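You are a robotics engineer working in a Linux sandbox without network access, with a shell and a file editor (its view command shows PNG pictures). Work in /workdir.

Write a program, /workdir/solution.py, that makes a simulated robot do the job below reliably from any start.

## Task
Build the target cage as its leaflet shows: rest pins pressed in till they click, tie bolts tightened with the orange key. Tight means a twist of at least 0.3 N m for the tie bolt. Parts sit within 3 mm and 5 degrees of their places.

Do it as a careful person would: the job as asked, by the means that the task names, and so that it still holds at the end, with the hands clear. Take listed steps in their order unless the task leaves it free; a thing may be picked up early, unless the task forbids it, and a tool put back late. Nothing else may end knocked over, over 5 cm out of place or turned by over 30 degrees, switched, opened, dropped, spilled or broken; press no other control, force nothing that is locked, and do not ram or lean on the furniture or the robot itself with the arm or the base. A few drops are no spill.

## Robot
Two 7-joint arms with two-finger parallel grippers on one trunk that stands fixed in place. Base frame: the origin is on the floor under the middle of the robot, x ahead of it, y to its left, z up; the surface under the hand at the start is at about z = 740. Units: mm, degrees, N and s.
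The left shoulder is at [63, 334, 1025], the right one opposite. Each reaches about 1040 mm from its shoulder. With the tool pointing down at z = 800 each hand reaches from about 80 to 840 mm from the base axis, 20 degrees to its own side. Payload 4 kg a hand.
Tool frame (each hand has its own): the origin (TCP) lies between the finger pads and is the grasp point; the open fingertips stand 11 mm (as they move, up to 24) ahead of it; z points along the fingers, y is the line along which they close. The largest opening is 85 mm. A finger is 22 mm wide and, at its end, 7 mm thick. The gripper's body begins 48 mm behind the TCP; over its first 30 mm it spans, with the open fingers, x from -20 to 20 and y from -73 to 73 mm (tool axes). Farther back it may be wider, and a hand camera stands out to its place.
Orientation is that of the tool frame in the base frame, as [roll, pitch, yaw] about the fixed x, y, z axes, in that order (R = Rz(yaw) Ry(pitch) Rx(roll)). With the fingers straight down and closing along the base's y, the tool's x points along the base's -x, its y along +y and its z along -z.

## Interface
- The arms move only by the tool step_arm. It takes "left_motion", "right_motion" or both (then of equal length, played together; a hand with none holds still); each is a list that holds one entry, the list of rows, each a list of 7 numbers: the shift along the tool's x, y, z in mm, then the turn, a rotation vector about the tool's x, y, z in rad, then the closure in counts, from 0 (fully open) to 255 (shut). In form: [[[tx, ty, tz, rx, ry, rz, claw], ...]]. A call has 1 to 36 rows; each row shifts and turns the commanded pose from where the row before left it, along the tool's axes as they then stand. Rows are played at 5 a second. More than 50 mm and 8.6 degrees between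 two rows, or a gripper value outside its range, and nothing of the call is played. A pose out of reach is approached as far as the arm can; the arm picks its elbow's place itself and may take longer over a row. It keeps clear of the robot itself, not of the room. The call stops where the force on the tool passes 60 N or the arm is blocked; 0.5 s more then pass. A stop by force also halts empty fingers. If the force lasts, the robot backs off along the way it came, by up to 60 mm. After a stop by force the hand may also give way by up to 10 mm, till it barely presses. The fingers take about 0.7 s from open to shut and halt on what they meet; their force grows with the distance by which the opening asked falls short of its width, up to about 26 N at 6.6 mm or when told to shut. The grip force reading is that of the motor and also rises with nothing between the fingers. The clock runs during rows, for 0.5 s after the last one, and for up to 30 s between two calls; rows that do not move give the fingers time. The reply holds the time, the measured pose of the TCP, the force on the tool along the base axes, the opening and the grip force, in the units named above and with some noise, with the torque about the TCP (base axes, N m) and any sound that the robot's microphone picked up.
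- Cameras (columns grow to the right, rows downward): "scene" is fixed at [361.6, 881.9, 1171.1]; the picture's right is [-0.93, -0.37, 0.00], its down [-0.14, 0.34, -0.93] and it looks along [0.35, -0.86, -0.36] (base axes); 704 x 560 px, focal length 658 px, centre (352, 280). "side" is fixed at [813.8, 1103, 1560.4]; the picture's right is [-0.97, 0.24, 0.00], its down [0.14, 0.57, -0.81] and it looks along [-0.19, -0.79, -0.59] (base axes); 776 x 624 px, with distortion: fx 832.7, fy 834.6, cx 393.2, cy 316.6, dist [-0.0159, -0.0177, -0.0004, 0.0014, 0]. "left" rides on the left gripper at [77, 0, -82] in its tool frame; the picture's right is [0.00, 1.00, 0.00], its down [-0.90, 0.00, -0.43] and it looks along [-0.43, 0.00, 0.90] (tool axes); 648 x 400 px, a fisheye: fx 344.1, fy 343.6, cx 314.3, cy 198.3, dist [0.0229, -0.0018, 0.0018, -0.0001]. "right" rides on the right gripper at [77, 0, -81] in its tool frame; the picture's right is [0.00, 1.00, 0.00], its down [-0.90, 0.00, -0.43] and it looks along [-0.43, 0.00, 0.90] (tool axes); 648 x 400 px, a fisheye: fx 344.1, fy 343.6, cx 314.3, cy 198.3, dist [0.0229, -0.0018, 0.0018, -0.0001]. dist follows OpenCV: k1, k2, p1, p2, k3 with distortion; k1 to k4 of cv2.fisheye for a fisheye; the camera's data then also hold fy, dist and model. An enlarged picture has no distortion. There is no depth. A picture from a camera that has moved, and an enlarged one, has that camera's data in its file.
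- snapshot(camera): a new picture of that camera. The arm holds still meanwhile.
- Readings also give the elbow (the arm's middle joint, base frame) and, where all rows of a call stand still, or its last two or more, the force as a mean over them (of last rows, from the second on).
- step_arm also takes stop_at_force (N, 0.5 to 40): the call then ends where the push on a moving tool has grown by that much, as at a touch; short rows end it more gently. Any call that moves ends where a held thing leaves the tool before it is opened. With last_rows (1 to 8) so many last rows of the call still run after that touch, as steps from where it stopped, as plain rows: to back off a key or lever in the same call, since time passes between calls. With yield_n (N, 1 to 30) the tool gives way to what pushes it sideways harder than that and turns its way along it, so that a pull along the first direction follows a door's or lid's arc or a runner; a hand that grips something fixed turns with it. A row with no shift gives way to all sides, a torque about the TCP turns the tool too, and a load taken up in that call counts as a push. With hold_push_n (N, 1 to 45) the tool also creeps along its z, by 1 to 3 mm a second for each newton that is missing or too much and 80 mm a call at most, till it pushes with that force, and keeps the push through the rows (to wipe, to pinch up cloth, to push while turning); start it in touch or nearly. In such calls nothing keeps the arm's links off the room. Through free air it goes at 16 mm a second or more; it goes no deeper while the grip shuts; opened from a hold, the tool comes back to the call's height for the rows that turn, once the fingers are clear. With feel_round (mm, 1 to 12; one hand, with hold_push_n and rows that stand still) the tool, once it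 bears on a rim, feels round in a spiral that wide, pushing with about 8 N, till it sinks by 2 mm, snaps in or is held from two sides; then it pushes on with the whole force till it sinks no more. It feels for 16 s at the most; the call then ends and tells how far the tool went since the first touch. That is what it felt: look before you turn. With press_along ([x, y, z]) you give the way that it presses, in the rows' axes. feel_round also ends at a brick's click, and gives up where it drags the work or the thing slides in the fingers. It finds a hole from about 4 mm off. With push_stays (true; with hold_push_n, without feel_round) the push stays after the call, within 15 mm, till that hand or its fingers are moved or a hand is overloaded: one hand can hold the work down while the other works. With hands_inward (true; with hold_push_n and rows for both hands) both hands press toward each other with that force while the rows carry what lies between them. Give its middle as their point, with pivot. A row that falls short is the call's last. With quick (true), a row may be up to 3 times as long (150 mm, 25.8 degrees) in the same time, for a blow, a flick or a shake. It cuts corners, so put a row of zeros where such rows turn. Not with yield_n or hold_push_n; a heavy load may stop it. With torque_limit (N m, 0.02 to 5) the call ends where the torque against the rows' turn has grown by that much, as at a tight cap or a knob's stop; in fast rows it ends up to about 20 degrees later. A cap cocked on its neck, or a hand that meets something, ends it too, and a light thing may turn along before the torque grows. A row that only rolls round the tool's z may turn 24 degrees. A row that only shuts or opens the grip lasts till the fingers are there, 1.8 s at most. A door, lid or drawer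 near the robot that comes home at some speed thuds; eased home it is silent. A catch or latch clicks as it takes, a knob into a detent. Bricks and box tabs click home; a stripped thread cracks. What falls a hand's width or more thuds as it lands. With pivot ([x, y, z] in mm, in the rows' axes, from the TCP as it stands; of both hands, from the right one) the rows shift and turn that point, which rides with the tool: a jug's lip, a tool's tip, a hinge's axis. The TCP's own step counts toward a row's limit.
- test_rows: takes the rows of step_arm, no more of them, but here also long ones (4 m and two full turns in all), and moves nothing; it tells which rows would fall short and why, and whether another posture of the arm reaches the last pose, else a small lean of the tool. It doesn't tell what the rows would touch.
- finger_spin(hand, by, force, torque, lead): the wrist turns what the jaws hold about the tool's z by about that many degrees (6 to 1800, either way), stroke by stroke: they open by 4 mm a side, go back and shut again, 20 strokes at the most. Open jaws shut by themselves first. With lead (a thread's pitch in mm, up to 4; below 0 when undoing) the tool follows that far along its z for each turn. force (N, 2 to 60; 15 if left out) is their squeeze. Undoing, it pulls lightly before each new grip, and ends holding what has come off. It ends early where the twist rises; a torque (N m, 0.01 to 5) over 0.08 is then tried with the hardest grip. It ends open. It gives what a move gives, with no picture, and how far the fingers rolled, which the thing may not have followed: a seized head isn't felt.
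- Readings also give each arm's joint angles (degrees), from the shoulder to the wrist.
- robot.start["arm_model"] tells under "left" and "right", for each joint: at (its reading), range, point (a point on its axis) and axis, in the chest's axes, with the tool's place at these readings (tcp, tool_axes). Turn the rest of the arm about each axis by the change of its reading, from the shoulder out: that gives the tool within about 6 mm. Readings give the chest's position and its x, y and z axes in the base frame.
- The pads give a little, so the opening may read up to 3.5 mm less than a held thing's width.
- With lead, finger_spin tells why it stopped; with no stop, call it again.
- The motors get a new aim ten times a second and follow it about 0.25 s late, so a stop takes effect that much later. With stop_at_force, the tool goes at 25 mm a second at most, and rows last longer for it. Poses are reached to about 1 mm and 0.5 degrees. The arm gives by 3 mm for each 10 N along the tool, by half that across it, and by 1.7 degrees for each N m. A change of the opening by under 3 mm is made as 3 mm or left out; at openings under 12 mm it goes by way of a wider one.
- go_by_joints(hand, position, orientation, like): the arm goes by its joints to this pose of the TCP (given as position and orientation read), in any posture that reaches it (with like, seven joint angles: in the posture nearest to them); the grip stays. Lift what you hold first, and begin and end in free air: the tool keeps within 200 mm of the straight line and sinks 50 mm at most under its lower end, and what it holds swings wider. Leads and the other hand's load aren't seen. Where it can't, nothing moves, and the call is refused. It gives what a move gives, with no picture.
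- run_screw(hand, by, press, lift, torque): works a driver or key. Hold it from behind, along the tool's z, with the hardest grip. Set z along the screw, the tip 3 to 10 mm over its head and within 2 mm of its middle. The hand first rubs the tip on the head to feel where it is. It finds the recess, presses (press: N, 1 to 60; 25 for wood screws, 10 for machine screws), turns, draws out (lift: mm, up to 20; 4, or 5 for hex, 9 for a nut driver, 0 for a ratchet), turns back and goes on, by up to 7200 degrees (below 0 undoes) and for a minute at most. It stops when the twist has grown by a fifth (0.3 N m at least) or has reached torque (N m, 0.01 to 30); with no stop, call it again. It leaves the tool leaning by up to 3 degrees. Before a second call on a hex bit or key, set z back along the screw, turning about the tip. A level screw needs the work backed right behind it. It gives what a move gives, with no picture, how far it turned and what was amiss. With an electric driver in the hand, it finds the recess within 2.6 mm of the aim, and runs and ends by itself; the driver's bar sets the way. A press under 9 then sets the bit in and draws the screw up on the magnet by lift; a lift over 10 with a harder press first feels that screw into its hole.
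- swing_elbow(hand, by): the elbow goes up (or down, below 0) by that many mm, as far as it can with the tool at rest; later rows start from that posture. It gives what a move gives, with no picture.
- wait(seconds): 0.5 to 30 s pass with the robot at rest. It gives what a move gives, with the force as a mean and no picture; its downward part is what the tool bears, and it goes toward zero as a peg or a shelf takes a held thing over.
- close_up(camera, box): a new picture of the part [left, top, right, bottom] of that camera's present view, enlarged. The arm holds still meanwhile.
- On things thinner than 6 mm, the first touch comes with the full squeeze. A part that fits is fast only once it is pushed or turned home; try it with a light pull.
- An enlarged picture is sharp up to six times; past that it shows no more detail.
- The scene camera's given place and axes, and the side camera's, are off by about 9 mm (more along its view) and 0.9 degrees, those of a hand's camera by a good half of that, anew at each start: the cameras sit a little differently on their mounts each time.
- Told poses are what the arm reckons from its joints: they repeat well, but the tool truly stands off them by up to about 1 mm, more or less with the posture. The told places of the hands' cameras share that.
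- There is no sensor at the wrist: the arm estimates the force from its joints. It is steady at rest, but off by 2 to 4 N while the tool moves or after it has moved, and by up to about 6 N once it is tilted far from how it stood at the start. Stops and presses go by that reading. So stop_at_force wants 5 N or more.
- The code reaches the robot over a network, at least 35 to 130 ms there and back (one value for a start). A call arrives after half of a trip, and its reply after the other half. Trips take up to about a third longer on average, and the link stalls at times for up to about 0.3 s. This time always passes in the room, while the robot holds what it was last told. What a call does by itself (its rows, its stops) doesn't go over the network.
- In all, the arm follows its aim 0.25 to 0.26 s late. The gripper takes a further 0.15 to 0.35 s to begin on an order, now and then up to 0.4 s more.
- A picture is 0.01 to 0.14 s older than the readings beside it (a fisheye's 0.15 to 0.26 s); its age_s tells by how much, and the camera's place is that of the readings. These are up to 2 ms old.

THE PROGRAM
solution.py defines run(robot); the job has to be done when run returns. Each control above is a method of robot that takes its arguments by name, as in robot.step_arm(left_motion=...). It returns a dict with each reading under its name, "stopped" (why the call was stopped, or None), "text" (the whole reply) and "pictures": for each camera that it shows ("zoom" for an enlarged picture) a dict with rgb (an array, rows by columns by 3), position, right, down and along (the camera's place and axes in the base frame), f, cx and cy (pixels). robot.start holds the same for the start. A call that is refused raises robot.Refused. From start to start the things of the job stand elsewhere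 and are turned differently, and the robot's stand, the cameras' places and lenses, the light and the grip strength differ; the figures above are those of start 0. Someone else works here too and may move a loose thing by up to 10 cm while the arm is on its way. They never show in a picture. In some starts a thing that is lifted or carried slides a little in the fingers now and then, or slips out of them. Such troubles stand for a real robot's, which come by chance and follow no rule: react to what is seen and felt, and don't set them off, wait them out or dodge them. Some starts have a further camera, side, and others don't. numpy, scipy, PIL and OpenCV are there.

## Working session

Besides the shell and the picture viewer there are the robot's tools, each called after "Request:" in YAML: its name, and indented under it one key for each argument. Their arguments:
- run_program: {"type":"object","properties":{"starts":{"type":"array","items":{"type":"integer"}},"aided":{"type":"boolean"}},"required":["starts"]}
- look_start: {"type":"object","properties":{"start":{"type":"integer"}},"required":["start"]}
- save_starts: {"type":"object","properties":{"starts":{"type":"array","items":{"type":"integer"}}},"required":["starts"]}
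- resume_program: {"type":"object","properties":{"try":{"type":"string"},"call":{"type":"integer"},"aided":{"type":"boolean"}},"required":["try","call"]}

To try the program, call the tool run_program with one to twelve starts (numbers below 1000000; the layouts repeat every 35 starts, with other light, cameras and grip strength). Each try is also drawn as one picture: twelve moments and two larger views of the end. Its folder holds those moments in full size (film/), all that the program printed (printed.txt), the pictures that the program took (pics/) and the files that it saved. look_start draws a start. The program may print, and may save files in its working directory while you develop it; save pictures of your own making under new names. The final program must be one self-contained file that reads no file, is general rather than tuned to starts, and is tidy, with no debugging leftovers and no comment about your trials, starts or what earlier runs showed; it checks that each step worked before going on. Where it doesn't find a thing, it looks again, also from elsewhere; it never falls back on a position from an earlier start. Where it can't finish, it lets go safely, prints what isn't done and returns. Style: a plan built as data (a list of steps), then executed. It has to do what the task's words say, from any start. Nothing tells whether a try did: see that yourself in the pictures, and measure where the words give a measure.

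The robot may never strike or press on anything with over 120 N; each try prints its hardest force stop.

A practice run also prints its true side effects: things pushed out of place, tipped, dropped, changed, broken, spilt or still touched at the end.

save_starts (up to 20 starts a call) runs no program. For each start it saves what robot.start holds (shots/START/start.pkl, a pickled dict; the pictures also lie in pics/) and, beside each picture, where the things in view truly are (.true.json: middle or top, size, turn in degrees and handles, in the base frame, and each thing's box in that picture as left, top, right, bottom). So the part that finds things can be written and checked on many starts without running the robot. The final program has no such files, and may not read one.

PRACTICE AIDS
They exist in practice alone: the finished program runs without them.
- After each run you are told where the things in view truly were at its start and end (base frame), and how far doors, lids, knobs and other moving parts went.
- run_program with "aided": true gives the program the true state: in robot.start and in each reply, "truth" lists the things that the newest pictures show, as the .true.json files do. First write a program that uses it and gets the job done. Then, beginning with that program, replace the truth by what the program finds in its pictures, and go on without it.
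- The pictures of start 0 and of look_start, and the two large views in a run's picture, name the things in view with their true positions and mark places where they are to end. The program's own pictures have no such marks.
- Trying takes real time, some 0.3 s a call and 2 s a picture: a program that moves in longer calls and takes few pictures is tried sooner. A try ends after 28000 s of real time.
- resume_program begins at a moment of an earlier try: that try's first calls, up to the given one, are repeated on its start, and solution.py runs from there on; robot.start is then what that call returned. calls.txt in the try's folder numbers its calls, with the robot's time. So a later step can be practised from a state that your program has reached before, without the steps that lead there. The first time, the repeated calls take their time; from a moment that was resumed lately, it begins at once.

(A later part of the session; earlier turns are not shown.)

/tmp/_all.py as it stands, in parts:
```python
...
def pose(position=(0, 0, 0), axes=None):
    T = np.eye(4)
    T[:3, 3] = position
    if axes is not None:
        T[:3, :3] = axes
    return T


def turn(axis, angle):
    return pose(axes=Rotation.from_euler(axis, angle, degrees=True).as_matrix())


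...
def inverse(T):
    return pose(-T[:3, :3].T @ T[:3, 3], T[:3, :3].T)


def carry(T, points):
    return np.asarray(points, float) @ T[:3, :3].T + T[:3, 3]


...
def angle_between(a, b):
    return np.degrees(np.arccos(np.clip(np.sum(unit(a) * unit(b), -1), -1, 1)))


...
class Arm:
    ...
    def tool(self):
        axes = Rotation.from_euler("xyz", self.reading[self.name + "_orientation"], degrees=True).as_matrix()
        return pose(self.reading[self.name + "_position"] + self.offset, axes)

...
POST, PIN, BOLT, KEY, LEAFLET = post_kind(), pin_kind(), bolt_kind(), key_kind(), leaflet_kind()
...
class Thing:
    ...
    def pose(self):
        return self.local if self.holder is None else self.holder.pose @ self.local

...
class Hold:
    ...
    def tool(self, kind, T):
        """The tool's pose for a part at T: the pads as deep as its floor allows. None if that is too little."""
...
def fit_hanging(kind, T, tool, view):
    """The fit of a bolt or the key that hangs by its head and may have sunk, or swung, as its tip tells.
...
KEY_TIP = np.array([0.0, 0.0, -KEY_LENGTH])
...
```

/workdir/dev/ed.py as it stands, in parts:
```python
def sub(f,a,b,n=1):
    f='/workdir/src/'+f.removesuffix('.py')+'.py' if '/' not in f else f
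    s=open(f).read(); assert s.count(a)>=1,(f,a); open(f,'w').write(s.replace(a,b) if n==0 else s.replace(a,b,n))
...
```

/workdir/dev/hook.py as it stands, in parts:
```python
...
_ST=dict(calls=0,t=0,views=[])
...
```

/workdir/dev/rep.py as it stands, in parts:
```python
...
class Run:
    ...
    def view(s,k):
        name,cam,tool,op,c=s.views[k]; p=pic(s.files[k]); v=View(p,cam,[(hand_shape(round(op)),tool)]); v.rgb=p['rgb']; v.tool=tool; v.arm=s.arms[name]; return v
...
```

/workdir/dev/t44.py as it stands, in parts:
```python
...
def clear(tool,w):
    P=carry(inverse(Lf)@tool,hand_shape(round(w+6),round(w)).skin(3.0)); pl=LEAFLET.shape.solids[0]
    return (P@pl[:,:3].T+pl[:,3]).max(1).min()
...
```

```bash
cd /workdir; cat src/j_handling.py; cat dev/t95.py; cat dev/m7.py
```

```text
# ---------------------------------------------------------------- taking and putting

SIGHT_HEIGHT = 14.0
FEELERS = [np.zeros(3), np.zeros(3), *(1.2 * level(np.array([0, 180, 90, 270]))),
           *(2.2 * level(np.array([45, 225, 135, 315]))), *(3.6 * level(np.array([0, 180])))]
HOME_WITHIN = 2.5
# The shapes of head and stem, the stem's leans toward a pad, and the supports and count that it takes to believe it.
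HANGERS = {BOLT: (BOLT_TOP.shape, shank_shape(), (0, 1.2, -1.2, 2.4, -2.4, 3.6, -3.6), (0.55, 0.5, 110)),
           KEY: (key_shape(shaft=None), shaft_shape(), (0,), (0.75, 0.65, 14))}


def around(kind, T, margin=8.0):
    """Points that a picture has to take in to show the thing."""
    return np.vstack([carry(T, kind.shape.hull[::3]) + margin * np.array(way)
                      for way in itertools.product((1, -1), repeat=3)])


def hover_over(kind, T, tool):
    """The tool lifted clear of the part, which it then sees between its fingers."""
    top, tips = carry(T, kind.shape.hull)[:, 2].max(), carry(tool, hand_shape(30).hull)[:, 2].min()
    return raised(tool, np.clip(top + 14 - tips, 32, 70))


def free_fit(bench, kind, T, view, screens):
    """The fit, to one view from close by, of a part that rests about at T; it may be turned a little, or lean."""
    prior = spread(3, 0.5 if kind is PIN else 1.0, 2, 8)
    fit = max((fit_shape(kind.shape, T, [view], prior, reach, screens) for reach in (3.0, 7.0)), key=Fit.weight)
    if fit.merit > 0.82:
        return fit
    T = shifted(T, fit.pose[:3, 3] - T[:3, 3])
    middle, sight = pose(carry(T, kind.signs[0][1].hull.mean(0))), unit(T[:3, 3] - view.eye)
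    spins = turns("z", (0,) if kind.is_round and off_plumb(T) < 10 else (-7, 7, -14, 14))
    guesses = [middle @ spin @ inverse(middle) @ T for spin in spins]
    guesses += [T @ double for double in kind.doubles if kind is POST]
    fit = max(fit, best_fit(kind.shape, guesses, [view], prior, 3.0, screens), key=Fit.weight)
    if fit.merit > 0.78:
        return fit
    guesses = tipped(kind, fit.pose, (-4, 4, -12, 12, -25, 25))
    guesses += [shifted(fit.pose, sight * far) for far in (-8, -4, 4, 8)]
    other = best_fit(kind.shape, guesses, [view], spread(4, 4, 6, 10), 3.0, screens)
    sunk = bench.table - lowest(kind, other.pose)
    on_table = shifted(other.pose, sight * sunk / sight[2] * (sunk > -5))
    other = fit_shape(kind.shape, on_table, [view], prior, 2.0, screens)
    return other if other.merit > fit.merit + 0.05 and other.count > fit.count else fit


def close_fit(bench, thing, T, view):
    """As free_fit, but a pin in its hole stands plumb, and a loose part lies flat unless the view speaks against it."""
    kind, screens = thing.kind, bench.screens([thing])

    def fit_flat(T, reach):
        return fit_shape(kind.shape, T, [view], spread(3, 0.2, 0.1, 8), reach, screens)

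    if kind is PIN and thing.holder:
        fit = max((fit_flat(T, reach) for reach in (3.0, 7.0)), key=Fit.weight)
        if fit.merit > 0.6:
            return fit
    fit = free_fit(bench, kind, T, view, screens)
    flat = settled(bench, kind, fit.pose)
    if flat is None or thing.holder:
        return fit
    flat = fit_flat(flat, 3.0)
    return flat if flat.weight() > 0.9 * fit.weight() else fit


def fit_hanging(kind, T, tool, view):
    """The fit of a bolt or the key that hangs by its head and may have sunk, or swung, as its tip tells.

    The key's handle can hide the tip, so a swing only counts if the handle's outline bears it out.
    """
    head_shape, stem_shape, leans, (least_support, least_mark_support, least_count) = HANGERS[kind]
    along_pads = np.cross(tool[:3, 1], T[:3, 2])

    def fit_head(T, reach, shifts=np.zeros((1, 3))):
        prior = spread(0.6 if kind is BOLT else 2.0, 1.0, 0.1, 0.1)
        return best_fit(head_shape, [shifted(T, shift) for shift in shifts], [view], prior, reach)

    def fit_stem(T, swing=0.0, sideways=0.0):
        T = twisted(T, np.r_[0, 0, 0, np.radians(swing * tool[:3, 1] + sideways * along_pads)])
        return fit_shape(stem_shape, T, [view], known_to((0.05,) * 3, (1, 0.5, 0.3), tool[:3, :3]), 2.0)

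    def stem_merit(fit):
        swing = angle_between(fit.pose[:3, 2], T[:3, 2])
        return (fit.support + fit.mark_support) * (fit.count > least_count) - swing / 40

    if kind is KEY:
        sinks = np.outer(range(0, 13, 2), -UP)
        head, straight = (fit_head(guess, 2.0, sinks) for guess in (T, aligned(T, -tool[:3, 2])))
        head = straight if straight.count > 1.08 * head.count else head
    else:
        head = fit_head(T, 2.0, np.outer((0, -1, 1, -2, 2, -3, 3), along_pads))
    both, stem = head, Fit(T)
    for sideways in leans:
        if stem_merit(stem) < 1.7:
            stem = max(stem, *(fit_stem(head.pose, swing, sideways) for swing in np.arange(-12, 12.1, 0.8)),
                       key=stem_merit)
    if DEBUG: DEBUG("tip", head.merit, head.count, stem.support, stem.mark_support, stem.count)
    if stem.support > least_support and stem.mark_support > least_mark_support and stem.count > least_count:
        for _ in range(6 if kind is KEY else 0):
            both = fit_head(stem.pose, 1.5)
            stem = fit_stem(both.pose)
        if DEBUG: DEBUG("both", both.count, head.count, stem.support, stem.count)
        if both.count >= 0.85 * head.count:
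            return Fit(stem.pose, max(both.support, stem.support), max(both.mark_support, stem.mark_support),
                       max(both.count, stem.count))
    return head


def side_step(bench, arm, sight):
    """A shift from the sight by which the tip of a hanging bolt comes to be seen against a plain ground."""
    eye, tip = (sight @ arm.mount)[:3, 3], carry(sight @ arm.held, (0, 0, -BOLT_LENGTH))
    rim = tip + 9 * level(np.arange(0.0, 360, 60))
    ground = eye + (rim - eye) * (bench.table + 1 - eye[2]) / (rim - eye)[:, 2:]

    def cost(step):
        clutter = sum(hidden(*body, eye + step, ground + step, 0).mean()
                      for body in bench.screens([arm.load, bench.the(PLATE)]))
        return 3 * clutter + arm.strain(shifted(sight, step)[None])[0] + np.linalg.norm(step) / 40

    return min((length * level(angle) for length in (0, 28, 38) for angle in np.arange(0.0, 360, 30)), key=cost)


def release_play(arm, tool):
    """By how much the fingers open to let go of what they hold, with the tool at this pose."""
    return min(RELEASE_PLAY + girth(arm.load.kind, arm.held, tool, arm.opening), WIDE_OPEN - arm.opening)


def differ(A, B, mm, degrees):
    return distance(A, B) > mm or np.degrees(np.linalg.norm(twist_between(A, B)[3:])) > degrees


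class Handler(Lookout):
    """Takes parts and puts them in places, with a look before each and a look after."""

    def __init__(self, robot):
        super().__init__(robot)
        self.bad_takes = []

    def go(self, arm, goal, opening=None):
        if not self.travel(arm, goal, opening):
            raise Trouble(f"the {arm.name} arm can't get there")

    def is_bad(self, move):
        """Whether much the same take has gone wrong before."""
        return any(arm is move.arm and not differ(move.take, T, 12, 14) for arm, T in self.bad_takes)

    def can_do(self, move):
        """Whether the arm can follow the whole move from where it is."""
        arm, kind, goal, width = move.arm, move.thing.kind, pose_of(move.place), move.hold.grip.width
        if self.is_bad(move):
            return False
        hover, relief = hover_over(kind, move.thing.pose, move.take), self.relief([move.thing])
        sight = raised(move.put, entry_depth(relief, kind, goal) + SIGHT_HEIGHT)
        points = np.vstack([hand_points(width), carry(inverse(move.put) @ goal, kind.shape.skin(7.0))])
        onward = route(arm, move.take, sight, relief, points, self.bench.table + LOWEST_TRAVEL)
        return bool(onward and self.can_reach(arm, hover, move.opening, [move.take, *onward[1], move.put]))

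    def study(self, arm, points, holder, without):
        """Pictures of the points and of the holder, whose pose is updated; gives them and that pose as seen."""
        views = [arm.look(points)]
        if arm.load:
            self.fit_load(arm, views[0])
        if holder is None:
            return views, np.eye(4)
        views.append(arm.look(carry(holder.pose, holder.kind.shape.hull)))
        shown = [thing for thing in self.bench.family(holder) if thing is not without and thing.kind is not PIN]
        shape = assembly(holder.kind, [(thing.kind, thing.local) for thing in shown if thing is not holder])
        prior, screens = spread(3, 0.7, 0.25, 2), self.bench.screens(shown)
        fits = (fit_shape(shape, shifted(holder.pose, shift), views, prior, 4.0, screens)
                for shift in (np.zeros(3), 9 * UP, *(9 * level(np.arange(0.0, 360, 90)))))
        fit = next(fits)
        if DEBUG: DEBUG("holder", holder.kind.name, fit.merit, fit.count, fit.shown, fit.pose[:3, 3] - holder.pose[:3, 3], yaw_of(fit.pose), lean(fit.pose), shape, fit.pose)
        wins = (fit.merit > 1.2 * rival.merit or distance(rival.pose, fit.pose) < 2 for rival in fits)
        if fit.merit > 0.55 or (fit.merit > 0.4 and all(wins)):
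            holder.pose = upright((*fit.pose[:2, 3], holder.pose[2, 3]), yaw_of(fit.pose))
            return views, fit.pose
        if fit.shown > 60:
            raise Trouble(f"the {holder.kind.name} is not where it was")
        return views, holder.pose

    def fit_load(self, arm, view):
        """Finds how the thing sits in the fingers; it may have slid or swung between the pads."""
        thing, tool = arm.load, view.screens[0][1]
        pivot = pose((0, 0, finger_tip(arm.opening) - 8))

        def best(held, swings, slides, sides, reach):
            prior = known_to((reach / 2, 1.0, reach / 2), (0.7, reach, 0.7), tool[:3, :3])
            guesses = [tool @ pose(shift) @ pivot @ turn("y", swing) @ inverse(pivot) @ held
                       for swing, *shift in itertools.product(swings, slides[:3], sides, slides)]
            return best_fit(thing.kind.shape, guesses, [view], prior, reach)

        if arm.has_by_head:
            fit = fit_hanging(thing.kind, tool @ arm.held, tool, view)
        else:
            fit = best(arm.held, [0], [0], (0, -1, 1), 1.6 if thing.kind is PIN else 2.5)
        side = (inverse(tool) @ fit.pose - arm.held)[1, 3]
        near_search = {PIN: 0.6, BOLT: 0.0, KEY: 0.0}.get(thing.kind, 0.82), (0, -6, 6), (0, -4, 4)
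        wide_search = 0.6, range(-60, 61, 10), (0, -8, 8, -16, 16)
        for doubtful, swings, slides in (near_search, wide_search):
            if fit.merit < doubtful:
                other = best(arm.held, swings, slides, [side], 4.0)
                fit = other if other.merit > 0.68 and other.weight() > 1.3 * fit.weight() else fit
        if thing.kind is POST and fit.merit < 0.7:
            others = [best(spun, [0], [0], [side], 2.5) for spun in arm.held @ turns("z", (-30, -15, 15, 30))
                      if abs(np.ptp(carry(spun, POST.shape.hull)[:, 1]) - arm.opening) < 1.6]
            fit = max([fit, *(other for other in others if other.merit > 0.7)], key=Fit.weight)
        if DEBUG: DEBUG("load", thing.kind.name, fit.merit, fit.count, twist_between(arm.held, inverse(tool) @ fit.pose) * (1, 1, 1, 57.3, 57.3, 57.3), thing.kind.shape, fit.pose)
        if fit.merit > 0.55:
            arm.held = inverse(tool) @ fit.pose
        thing.pose = tool @ arm.held

    def reach_down(self, arm, tool):
        """Lowers the empty hand to this pose by feel; the pose counts as bad until it is struck off the list."""
        self.bad_takes.append((arm, tool))
        arm.glide(between(arm.aim, raised(tool, arm.aim[2, 3] - tool[2, 3])))
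        if not arm.creep(tool, TOUCH + 1, 4.0) and arm.tool[2, 3] > tool[2, 3] + 1:
            if DEBUG: DEBUG("early", arm.reading["stopped"], arm.force, arm.tool[:3, 3] - tool[:3, 3])
            arm.rise(4)
            arm.creep(tool, TOUCH + 4, 3.0)
        if arm.tool[2, 3] > tool[2, 3] + 3:
            raise Trouble("something is in the way of the fingers")

    def grasp(self, move):
        """Shuts the fingers on the thing. False if a close look shows that it lies otherwise than the move supposed."""
        arm, thing, hold = move.arm, move.thing, move.hold
        kind, width, self.focus = thing.kind, hold.grip.width, thing.pose[:3, 3]
        self.go(arm, hover_over(kind, thing.pose, move.take), move.opening)
        fit = close_fit(self.bench, thing, thing.pose, arm.look(around(kind, thing.pose)))
        if DEBUG: DEBUG("take", kind.name, arm.name, hold.tilt, fit.merit, fit.count, twist_between(thing.pose, fit.pose) * (1, 1, 1, 57.3, 57.3, 57.3), kind.shape, fit.pose)
        if fit.merit < 0.6:
            self.bench.things.remove(thing)
            raise Trouble(f"the {kind.name} is not where it was")
        thing.pose = standing(fit.pose)
        take = hold.tool(kind, thing.pose)
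        if take is None or differ(take, move.take, 6, 14) or \
                room_cost(self.relief([thing]), take, width, move.opening - width - 3) == np.inf:
            return False
        self.reach_down(arm, take)
        arm.grip(SHUT)
        if DEBUG: DEBUG("grip", arm.opening, arm.tool[:3, 3] - take[:3, 3])
        if not -3.6 < arm.opening - width < 2.0:
            raise Trouble(f"the fingers did not get the {kind.name}")
        self.bad_takes.pop()
        arm.load, arm.held = thing, hold.held(thing.pose, arm.tool)
        return True

    def lift(self, arm):
        """Draws what the fingers hold clear of what it sits in; if it sticks, they leave it there."""
        thing, start = arm.load, arm.aim
        depth = entry_depth(self.relief([thing]), thing.kind, thing.pose)
        if not arm.creep(raised(arm.tool, depth + 5), 20, 5.0):
            self.bad_takes.append((arm, start))
            arm.creep(start, TOUCH + 4, 5.0)
            self.let_go(arm)
            raise Trouble(f"the {thing.kind.name} does not come away")
        thing.local, thing.holder, thing.seated, thing.hemmed_in = thing.pose, None, False, False

    def take(self, move):
        if self.grasp(move):
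            self.lift(move.arm)
        return move.arm.load is not None

    def can_put(self, arm, place, relief):
        tool = raised(pose_of(place) @ inverse(arm.held), 2.5)
        room = room_cost(relief, tool, arm.opening, release_play(arm, tool))
        return np.isfinite(posture_costs(arm, tool[None], 30)[0] + room)

    def hover_with(self, arm, places):
        """Brings the load over the first of the places that it can; gives that place, its depth and the side step."""
        relief = self.relief([arm.load])
        for place in itertools.islice((place for place in places if self.can_put(arm, place, relief)), 8):
            entry = entry_depth(relief, arm.load.kind, pose_of(place))
            sight = raised(pose_of(place) @ inverse(arm.held), entry + SIGHT_HEIGHT)
            aims_tip = arm.has_by_head and arm.load.kind is BOLT and place[0]
            step = side_step(self.bench, arm, sight) if aims_tip else np.zeros(3)
            if not differ(sight, arm.aim, 45 if step.any() else 20, 12):
                arm.glide(between(arm.aim, shifted(sight, step), 15, 3))
            elif not self.travel(arm, shifted(sight, step)):
                continue
            return place, entry, step
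        raise Trouble(f"the {arm.load.kind.name} can't be brought to its place as it sits in the fingers")

    def put(self, arm, places):
        """Sets the load down in one of the places, the first if it can, and lets go; it feels round if need be."""
        thing, feelers = arm.load, list(FEELERS)
        for _ in range(len(FEELERS) + 4):
            (holder, local), entry, step = self.hover_with(arm, places)
            self.focus = arm.tool[:3, 3]
            self.check_load(arm)
            _, seen = self.study(arm, around(thing.kind, arm.tool @ arm.held), holder, thing)
            tool = seen @ local @ inverse(arm.held)
            sight = raised(tool, entry + SIGHT_HEIGHT)
            is_far_off = differ(shifted(sight, step), arm.tool, 8, 2.5)
            if is_far_off or not self.can_put(arm, (holder, local), self.relief([thing])):
                continue
            if step.any():
                arm.play(between(arm.aim, sight, 15, 3))
            tool = shifted(tool, carry(turn("z", tool_angles(tool)[0]), feelers.pop(0)))
            if self.lower(arm, tool, entry, thing.kind is PIN and holder is self.bench.the(PLATE)):
                thing.holder, thing.local = holder, local
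                self.let_go(arm)
                return self.inspect(arm, thing, local)
            arm.creep(raised(tool, entry + SIGHT_HEIGHT), 20, 5.0)
            if not feelers or holder is None:
                break
        raise Trouble(f"the {thing.kind.name} does not go into its place")

    def lower(self, arm, tool, entry, clicks):
        """Lowers the load to this tool pose; False if it meets something on the way, or a pin does not click."""
        arm.heard = ""
        arm.glide(between(arm.aim, raised(tool, entry + 3), 8))
        arm.creep(raised(tool, -3), TOUCH, 2.0 if entry < 30 else 3.0)
        height = arm.tool[2, 3] - tool[2, 3]
        if DEBUG: first = height
        kind = arm.load.kind
        if height < entry - 1 if clicks else 1.5 < height < min(entry - 2.5, 9) and kind is not BOLT:
            arm.push(tool[2, 3] - np.arange(2, 27 if clicks else 7, 4))
            height = arm.tool[2, 3] - tool[2, 3]
        if DEBUG: DEBUG("lower", entry, first, height, arm.tool[:2, 3] - tool[:2, 3], arm.force, arm.heard)
        self.check_load(arm)
        if kind is PIN:
            sunk_in_fingers = np.clip(height - entry - 0.5, 0, 5)
            arm.held = inverse(arm.tool) @ raised(arm.tool @ arm.held, -sunk_in_fingers)
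        return "snap" in arm.heard if clicks else height < (8 if kind is BOLT and entry > 12 else SPIGOT / 2)

    def check_load(self, arm):
        if not arm.holds():
            raise Trouble(f"the {arm.load.kind.name} has left the fingers")

    def let_go(self, arm):
        play, thing, arm.load = release_play(arm, arm.tool), arm.load, None
        arm.play([raised(arm.aim, max(0.0, arm.tool[2, 3] - arm.aim[2, 3]))])
        arm.grip(arm.opening + play + 0.5)
        arm.glide(between(arm.aim, hover_over(thing.kind, thing.pose, arm.aim), 15))

    def inspect(self, arm, thing, local):
        """Looks whether the thing is home at this pose in its holder; if it is not, it counts as loose."""
        kind, holder = thing.kind, thing.holder
        views, seen = self.study(arm, around(kind, thing.pose), holder, thing)
        in_cage = holder is self.bench.the(PLATE)
        if in_cage:
            prior, screens = spread(1.2, 0.7 if kind is PIN else 2.0, 3, 8), self.bench.screens([thing])
            home, high = (fit_shape(kind.shape, raised(seen @ local, z), views[:1], prior, 3.5, screens)
                          for z in (0, SPIGOT))
            fit = high if high.merit > home.merit + 0.05 and kind is not BOLT else home
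        else:
            fit = close_fit(self.bench, thing, seen @ local, views[0])
        error = twist_between(seen @ local, fit.pose)
        if DEBUG: DEBUG("inspect", kind.name, fit.merit, fit.count, error * (1, 1, 1, 57.3, 57.3, 57.3), kind.shape, fit.pose)
        clicked = in_cage and kind is PIN and "snap" in arm.heard
        if fit.merit < (0.3 if clicked or (in_cage and kind is BOLT) else 0.55):
            self.bench.things.remove(thing)
            raise Trouble(f"the {kind.name} is not where it was put")
        thing.local = inverse(seen) @ fit.pose
        spin = turn("z", -np.degrees(error[5]) * np.sign(local[2, 2]) * kind.is_round)
        if clicked or (in_cage and not differ(thing.local @ spin, local, HOME_WITHIN, 4.5)):
            thing.local, thing.seated = local, True
        elif holder is None or in_cage or differ(thing.local @ spin, local, 11, 20):
            thing.local, thing.holder = standing(thing.pose), None

    def carry_out(self, choice):
        """Does a (move, the places that would do instead); False if there is no such choice."""
        if not choice:
            return False
        move, places = choice
        if self.take(move):
            move.thing.stops += move.place[0] is not self.bench.the(PLATE) and move.thing.kind is not KEY
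            self.put(move.arm, [move.place, *places])
        return True

    def aside(self, thing):
        """Where the thing can wait: lists of places, the better list first."""
        return [places for places in (free_holes(self.bench, thing.kind), self.spots_for(thing)) if places]

    def spots_for(self, thing):
        return free_spots(self.bench, thing, self.relief([thing]))

    def free_hand(self, arm):
        """Lays aside what the arm still holds, and lifts the hand clear."""
        thing = arm.load
        if thing and not arm.holds():
            self.focus, arm.load = arm.tool[:3, 3], None
            self.bench.things.remove(thing)
        for places in self.aside(thing) if arm.load else ():
            thing.pose = arm.tool @ arm.held
            with contextlib.suppress(Trouble):
                return self.put(arm, places)
            if not arm.holds():
                return self.free_hand(arm)
        if arm.load:
            self.set_down(arm)
        if arm.asked_opening == SHUT:
            arm.grip(min(max(arm.opening, 20) + TAKE_PLAY, WIDE_OPEN))
        arm.rise(40)

    def take_stock(self):
        """After a surprise: frees the hand and finds out where things now are."""
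        self.free_hand(self.active)
        self.look_again(self.home[:3, 3] if self.focus is None else self.focus)

    def withdraw(self):
        """Leaves both hands empty and clear of the bench."""
        for arm in self.arms if self.home is not None else ():
            with contextlib.suppress(Trouble, self.robot.Refused):
                if arm.asked_opening == SHUT:
                    self.free_hand(arm)
                self.park(arm)

    def set_down(self, arm):
        """Lowers the load onto a free spot as it hangs, aslant if it would topple; it then has to be found anew."""
        thing, relief = arm.load, self.relief([arm.load])
        hanging = (tool_pose(arm.tool[:3, 3], tool_angles(arm.tool)[0], 55) if arm.has_by_head else arm.tool) @ arm.held
        for _, spot in free_spots(self.bench, Thing(thing.kind, hanging), relief):
            R = spot @ inverse(hanging)
            T = turn("z", azimuth((R[0, 0] + R[1, 1], R[1, 0] - R[0, 1]))) @ hanging
            T = shifted(T, middle_of(thing.kind, spot) - middle_of(thing.kind, T))
            tool = raised(T @ inverse(arm.held), entry_depth(relief, thing.kind, T))
            if np.isfinite(room_cost(relief, raised(tool, 4), arm.opening, TAKE_PLAY) + arm.strain(tool[None])[0]) and \
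                    self.travel(arm, raised(tool, 30)):
                break
        arm.creep(raised(arm.aim, self.bench.table - arm.aim[2, 3]), TOUCH, 3.0)
        self.focus, thing.pose = arm.tool[:3, 3], arm.tool @ arm.held
        self.let_go(arm)
        self.bench.things.remove(thing)
        self.is_sure = False
from rep import *
from rep import _ST,_KINDS
import rep,sys
notes=[]
def dbg(k,*a):
    if k=='both' and a[0]<.85*a[1]: notes.append('VETO%d/%d(%.2f,%d)'%a)
rep.fit_hanging.__globals__['DEBUG']=dbg
for name in sys.argv[1:]:
    r=Run(name); out=[]; H=None; t0=time.process_time(); N=0
    for n,k,nm,T in _ST['fits']:
        if nm!='key': continue
        v=r.view(n); tool=v.tool
        if k!='load': H=None; continue
        old=inverse(tool)@T
        if np.linalg.norm(old[:3,3])>32: continue
        if H is None: H=pose((0,0,3.8))@turn('x',180) if old[0,0]>0 else pose((0,0,3.8))@turn('y',180)
        notes.clear(); f=fit_hanging(KEY,tool@H,tool,v); H=inverse(tool)@f.pose; N+=1
        a,b=carry(old,KEY_TIP),carry(H,KEY_TIP)
        if np.linalg.norm(a-b)>1 or notes: out.append(f'{n}:{b[0]:.1f},{b[2]:.0f}<{a[0]:.1f},{a[2]:.0f}|{f.count}>'+''.join(notes))
    print(name[9:],N,' '.join(out[:22]),'cpu %.1f'%((time.process_time()-t0)/max(N,1)))
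from m2 import *
F=Fin('034_start138',(638,101,754),-86)
zs=[c for c in F.files if F.t[c]<260 and 'zoom' in F.files[c]]
print(zs)
F.seat('left',zs[5:10]); T=F.seat('left',zs[13:16])
pickle.dump((F.arms['left'].mount,T),open('/tmp/m138.pkl','wb'))
ims=[]
hs,ss,_,_=HANGERS[KEY]
for cs in ((532,539,551,555),(589,596,603,610,616,646,652)):
    H=pose((0,0,3.8))@turn('x',180)
    for c in cs:
        v=F.view(c,'left',16)
        f=fit_hanging(KEY,v.tool@H,v.tool,v)
        if f.merit>.55: H=inverse(v.tool)@f.pose
        print(c,round(f.merit,2),f.count,'head',H[:3,3].round(1),'tip',carry(H,KEY_TIP).round(1))
        if c in(532,555,589,610,646,652): ims.append(overlay(v,[(hs,f.pose),(ss,f.pose)])[:560,170:480])
mont(ims,'/workdir/v/a.png',6,1.05)
```

```bash
cd /workdir/dev; cat > t97.py <<'EOF'
from rep import *
from rep import _ST,_KINDS
import rep,sys
notes=[]
def dbg(k,*a):
    if k=='both': notes.append(a)
rep.fit_hanging.__globals__['DEBUG']=dbg
for name in sys.argv[1:]:
    r=Run(name); out=[]; H=None
    for n,k,nm,T in _ST['fits']:
        if nm!='key': continue
        v=r.view(n); tool=v.tool
        if k!='load': H=None; continue
        old=inverse(tool)@T
        if np.linalg.norm(old[:3,3])>32: continue
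        if H is None: H=pose((0,0,3.8))@turn('x',180) if old[0,0]>0 else pose((0,0,3.8))@turn('y',180)
        notes.clear(); f=fit_hanging(KEY,tool@H,tool,v); H=inverse(tool)@f.pose
        a,b=carry(old,KEY_TIP),carry(H,KEY_TIP)
        x=notes[0] if notes else (0,1,0,0)
        print(name[:3]+'_'+name[9:],n,'%.2f'%(x[0]/max(x[1],1)),'%.2f'%x[2],x[3],'%.1f %.1f'%(b[0],a[0]),flush=True)
EOF
nproc; time (ls -d ../runs/027* ../runs/032* | xargs -n1 basename | xargs -P2 -n12 python3 t97.py > /tmp/t97.txt); wc -l /tmp/t97.txt; awk '$3>0 && $3<0.985' /tmp/t97.txt | sort -k3 -n | head -70
```

```text
2
378 /tmp/t97.txt
027_98 167 0.71 0.73 64 1.0 0.3
032_113 204 0.72 0.61 59 0.7 0.3
027_104 125 0.74 0.70 73 -0.7 -1.4
027_76 186 0.76 0.61 53 -0.9 -0.2
032_114 145 0.76 0.64 70 0.3 0.7
032_110 195 0.77 0.86 30 0.3 3.7
027_104 127 0.79 0.85 71 -0.2 -2.1
027_72 157 0.80 0.83 81 0.4 0.4
032_114 155 0.87 0.79 66 1.6 0.5
027_76 200 0.90 1.00 59 -1.3 -1.3
027_95 161 0.90 0.99 85 0.3 0.4
032_113 214 0.90 0.98 57 -0.6 -0.6
032_119 156 0.90 0.99 83 1.1 1.5
027_73 153 0.91 0.63 67 4.8 -0.6
027_76 198 0.92 0.95 55 -1.5 -2.5
032_110 193 0.94 0.71 15 1.2 1.7
027_71 141 0.95 0.82 28 -1.1 -1.1
027_98 185 0.95 0.87 40 0.5 0.5
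032_117 147 0.95 0.88 65 0.1 0.1
032_124 137 0.95 0.80 65 -1.1 1.7
027_70 151 0.96 0.94 77 -0.5 -0.3
027_85 153 0.96 1.00 82 1.9 1.9
027_95 154 0.96 0.96 47 0.2 0.2
032_112 131 0.96 0.87 73 4.1 0.4
032_117 139 0.96 0.95 72 -0.2 -0.2
032_124 158 0.96 0.95 79 -0.1 0.8
027_76 165 0.97 0.82 54 -0.0 -0.0
027_76 182 0.97 0.92 66 -0.5 -0.5
027_85 187 0.97 0.91 67 0.9 0.9
027_87 152 0.97 0.87 33 0.4 0.4
032_115 201 0.97 0.88 36 0.3 0.3
032_115 203 0.97 0.84 38 0.3 0.3
032_119 158 0.97 0.95 78 1.6 1.6
032_124 164 0.97 0.94 78 -0.2 -0.2
032_124 172 0.97 0.99 86 0.1 -0.1
027_76 169 0.98 1.00 64 -0.5 -0.5
027_88 166 0.98 0.88 44 -0.8 -0.8
027_95 165 0.98 0.91 77 1.0 0.2
027_95 171 0.98 0.97 77 -0.1 0.3
027_98 173 0.98 0.79 38 0.1 0.1
027_98 187 0.98 0.96 48 0.1 0.1
032_121 136 0.98 0.76 32 0.6 0.6
real	2m21.082s
user	4m21.782s
sys	0m1.754s
```

```bash
cd /workdir/dev; cat > p.py <<'EOF'
from ed import *
sub('j_handling.py','''        if both.count >= 0.85 * head.count:
''','''        if both.count >= (0.85 if angle_between(stem.pose[:3, 2], head.pose[:3, 2]) < 1.5 else 0.975) * head.count:
''')
EOF
cat ed.py; grep -n "KEY_LENGTH =" ../src/*.py; sed -i 's/^hs,ss,_,_=HANGERS\[KEY\]/hs,ss,_,_=HANGERS[KEY]\nfit_hanging.__globals__["DEBUG"]=lambda k,*a: print("    ",k,np.round(a,2)) if k=="both" else None/' m7.py; python3 m7.py; awk '$3>0 && ($6-$7>1.5 || $7-$6>1.5)' /tmp/t97.txt; echo; awk '$3>0 && ($6>2.2 || $6<-2.2)' /tmp/t97.txt
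```

```text
def sub(f,a,b,n=1):
    f='/workdir/src/'+f.removesuffix('.py')+'.py' if '/' not in f else f
    s=open(f).read(); assert s.count(a)>=1,(f,a); open(f,'w').write(s.replace(a,b) if n==0 else s.replace(a,b,n))
def cut(f,a,b,new):
    f='/workdir/src/'+f.removesuffix('.py')+'.py' if '/' not in f else f
    s=open(f).read(); i=s.index(a); j=s.index(b,i) if b else len(s); open(f,'w').write(s[:i]+new+s[j:])
../src/b_shapes.py:119:KEY_LENGTH = 85.7
[7, 10, 13, 16, 19, 24, 27, 30, 33, 36, 80, 83, 86, 93, 96, 99, 103, 110, 111, 121, 122, 126, 133, 134]
24 1.0 342 [638.5  97.8 751.1]
27 1.0 342 [641.4  98.5 751.1]
30 1.0 342 [643.5 100.8 752. ]
33 1.0 342 [641.9 101.6 750.7]
36 0.98 337 [640.7 104.  751. ]
seat [-0.2  2.5 -2.3] [639.2 101.1 753.2] [0.3 0.2 0.7 0.5 0.4]
93 0.99 333 [638.5 101.5 753.4]
96 0.97 321 [639.  101.6 753.5]
99 0.98 328 [638.8 101.2 754. ]
seat [-0.2  0.1 -0.2] [638.8 101.4 753.8] [0.6 0.8 0.8]
     both [88.   91.    0.97 60.  ]
532 0.98 88 head [0.4 1.2 3.6] tip [ 0.8  0.1 89.3]
     both [90.   90.    0.87 54.  ]
539 0.98 90 head [0.5 1.2 3.6] tip [ 0.9  0.7 89.3]
551 0.95 88 head [0.4 1.2 3.7] tip [ 0.9  0.7 89.3]
     both [87.   87.    0.97 60.  ]
555 0.96 87 head [0.3 1.  3.9] tip [ 0.7  0.7 89.6]
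589 0.71 65 head [-0.3  1.   3.5] tip [-0.3  1.  89.2]
     both [74.   65.    0.91 80.  ]
596 0.94 80 head [0.6 1.2 2.3] tip [ 4.7  0.7 87.9]
     both [85.   69.    0.87 73.  ]
603 0.95 85 head [1.5 1.2 1.2] tip [ 5.3  0.8 86.8]
     both [90.   90.    0.98 84.  ]
610 0.98 90 head [1.3 1.2 1. ] tip [ 5.5  0.9 86.6]
     both [90.   90.    0.98 86.  ]
616 0.98 90 head [1.3 1.2 1. ] tip [ 5.5  0.9 86.6]
     both [90.   90.    0.94 81.  ]
646 0.99 90 head [1.3 1.2 1. ] tip [ 5.5  0.9 86.6]
     both [90.  90.   0.8 69. ]
652 0.99 90 head [1.2 1.2 1.1] tip [ 5.2  0.8 86.8]
027_104 127 0.79 0.85 71 -0.2 -2.1
032_110 168 1.00 1.00 15 0.5 6.1
032_110 170 1.00 1.00 15 0.5 6.1
032_110 172 1.00 1.00 15 0.5 6.1
032_110 174 1.00 1.00 15 0.5 6.2
032_110 176 1.00 1.00 15 0.5 6.2
032_110 178 1.00 1.00 15 0.5 6.2
032_110 180 1.00 1.00 15 0.5 6.2
032_110 182 1.00 1.00 15 0.5 6.2
032_110 184 1.00 1.00 15 0.5 6.2
032_110 195 0.77 0.86 30 0.3 3.7
032_112 131 0.96 0.87 73 4.1 0.4
027_73 153 0.91 0.63 67 4.8 -0.6
032_124 137 0.95 0.80 65 -1.1 1.7
032_124 139 1.00 0.88 71 -0.9 1.5

027_104 141 1.00 0.93 54 -2.5 -2.5
027_104 143 1.01 0.83 48 -2.4 -2.4
027_104 145 1.00 0.97 58 -2.4 -2.4
027_104 147 1.00 0.83 48 -2.7 -2.7
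027_104 149 1.00 0.97 56 -2.7 -2.7
032_112 131 0.96 0.87 73 4.1 0.4
027_73 153 0.91 0.63 67 4.8 -0.6
032_118 149 1.00 0.92 60 2.7 2.7
032_118 151 1.00 0.97 68 2.4 2.4
032_124 143 1.00 0.94 82 -2.4 -3.3
032_124 145 1.11 0.90 71 -3.2 -3.9
032_124 147 1.00 0.94 76 -3.3 -4.2
032_124 149 1.00 0.99 80 -3.6 -4.4
032_124 151 1.00 1.00 81 -3.5 -3.5
```

```bash
cd /workdir/dev; cat > p.py <<'EOF'
from ed import *
sub('j_handling.py','''        if both.count >= 0.85 * head.count:
''','''        is_slight = angle_between(stem.pose[:3, 2], head.pose[:3, 2]) < 1.5
        if both.count >= (0.85 if is_slight else 0.98) * head.count:
''')
EOF
python3 p.py; python3 m7.py | tail -22; (ls -d ../runs/027* ../runs/032* | xargs -n1 basename | xargs -P2 -n12 python3 t97.py > /tmp/t97b.txt);  awk '($6-$7>1.5 || $7-$6>1.5)' /tmp/t97b.txt
```

```text
99 0.98 328 [638.8 101.2 754. ]
seat [-0.2  0.1 -0.2] [638.8 101.4 753.8] [0.6 0.8 0.8]
     both [88.   91.    0.97 60.  ]
532 0.98 88 head [0.4 1.2 3.6] tip [ 0.8  0.1 89.3]
     both [90.   90.    0.87 54.  ]
539 0.98 90 head [0.5 1.2 3.6] tip [ 0.9  0.7 89.3]
551 0.95 88 head [0.4 1.2 3.7] tip [ 0.9  0.7 89.3]
     both [87.   87.    0.97 60.  ]
555 0.96 87 head [0.3 1.  3.9] tip [ 0.7  0.7 89.6]
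589 0.71 65 head [-0.3  1.   3.5] tip [-0.3  1.  89.2]
     both [74.   65.    0.91 80.  ]
596 0.94 80 head [0.6 1.2 2.3] tip [ 4.7  0.7 87.9]
     both [85.   69.    0.87 73.  ]
603 0.95 85 head [1.5 1.2 1.2] tip [ 5.3  0.8 86.8]
     both [90.   90.    0.98 84.  ]
610 0.98 90 head [1.3 1.2 1. ] tip [ 5.5  0.9 86.6]
     both [90.   90.    0.98 86.  ]
616 0.98 90 head [1.3 1.2 1. ] tip [ 5.5  0.9 86.6]
     both [90.   90.    0.94 81.  ]
646 0.99 90 head [1.3 1.2 1. ] tip [ 5.5  0.9 86.6]
     both [90.  90.   0.8 69. ]
652 0.99 90 head [1.2 1.2 1.1] tip [ 5.2  0.8 86.8]
027_104 127 0.79 0.85 71 -0.2 -2.1
027_104 129 0.00 0.00 0 -0.2 -1.8
027_104 131 0.00 0.00 0 -0.1 -2.1
027_104 133 0.00 0.00 0 -0.0 -2.1
032_110 166 0.00 0.00 0 0.7 6.1
032_110 168 1.00 1.00 15 0.5 6.1
032_110 170 1.00 1.00 15 0.5 6.1
032_110 172 1.00 1.00 15 0.5 6.1
032_110 174 1.00 1.00 15 0.5 6.2
032_110 176 1.00 1.00 15 0.5 6.2
032_110 178 1.00 1.00 15 0.5 6.2
032_110 180 1.00 1.00 15 0.5 6.2
032_110 182 1.00 1.00 15 0.5 6.2
032_110 184 1.00 1.00 15 0.5 6.2
032_110 195 0.77 0.86 30 0.3 3.7
032_110 197 0.00 0.00 0 0.2 3.7
032_110 199 0.00 0.00 0 0.2 4.0
032_110 201 0.00 0.00 0 0.3 3.7
032_110 203 0.00 0.00 0 0.4 3.9
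032_110 205 0.00 0.00 0 0.5 4.2
032_110 207 0.00 0.00 0 0.4 4.6
032_110 209 0.00 0.00 0 0.5 4.6
032_110 211 0.00 0.00 0 0.4 4.7
032_110 213 0.00 0.00 0 0.4 4.6
032_110 215 0.00 0.00 0 0.4 4.6
032_110 217 0.00 0.00 0 0.4 4.7
032_110 219 0.00 0.00 0 0.4 4.6
032_110 221 0.00 0.00 0 0.5 4.6
032_110 223 0.00 0.00 0 0.4 4.6
032_110 225 0.00 0.00 0 0.4 4.6
032_110 227 0.00 0.00 0 0.4 4.6
032_110 229 0.00 0.00 0 0.5 4.6
032_110 231 0.00 0.00 0 0.4 4.6
032_110 233 0.00 0.00 0 0.5 4.6
032_110 235 0.00 0.00 0 0.5 4.6
032_110 237 0.00 0.00 0 0.4 4.6
032_110 239 0.00 0.00 0 0.4 4.6
032_110 241 0.00 0.00 0 0.4 4.6
032_110 243 0.00 0.00 0 0.5 4.6
032_110 245 0.00 0.00 0 0.5 4.6
032_124 137 0.95 0.80 65 -1.1 1.7
032_124 139 1.00 0.88 71 -0.9 1.5
```

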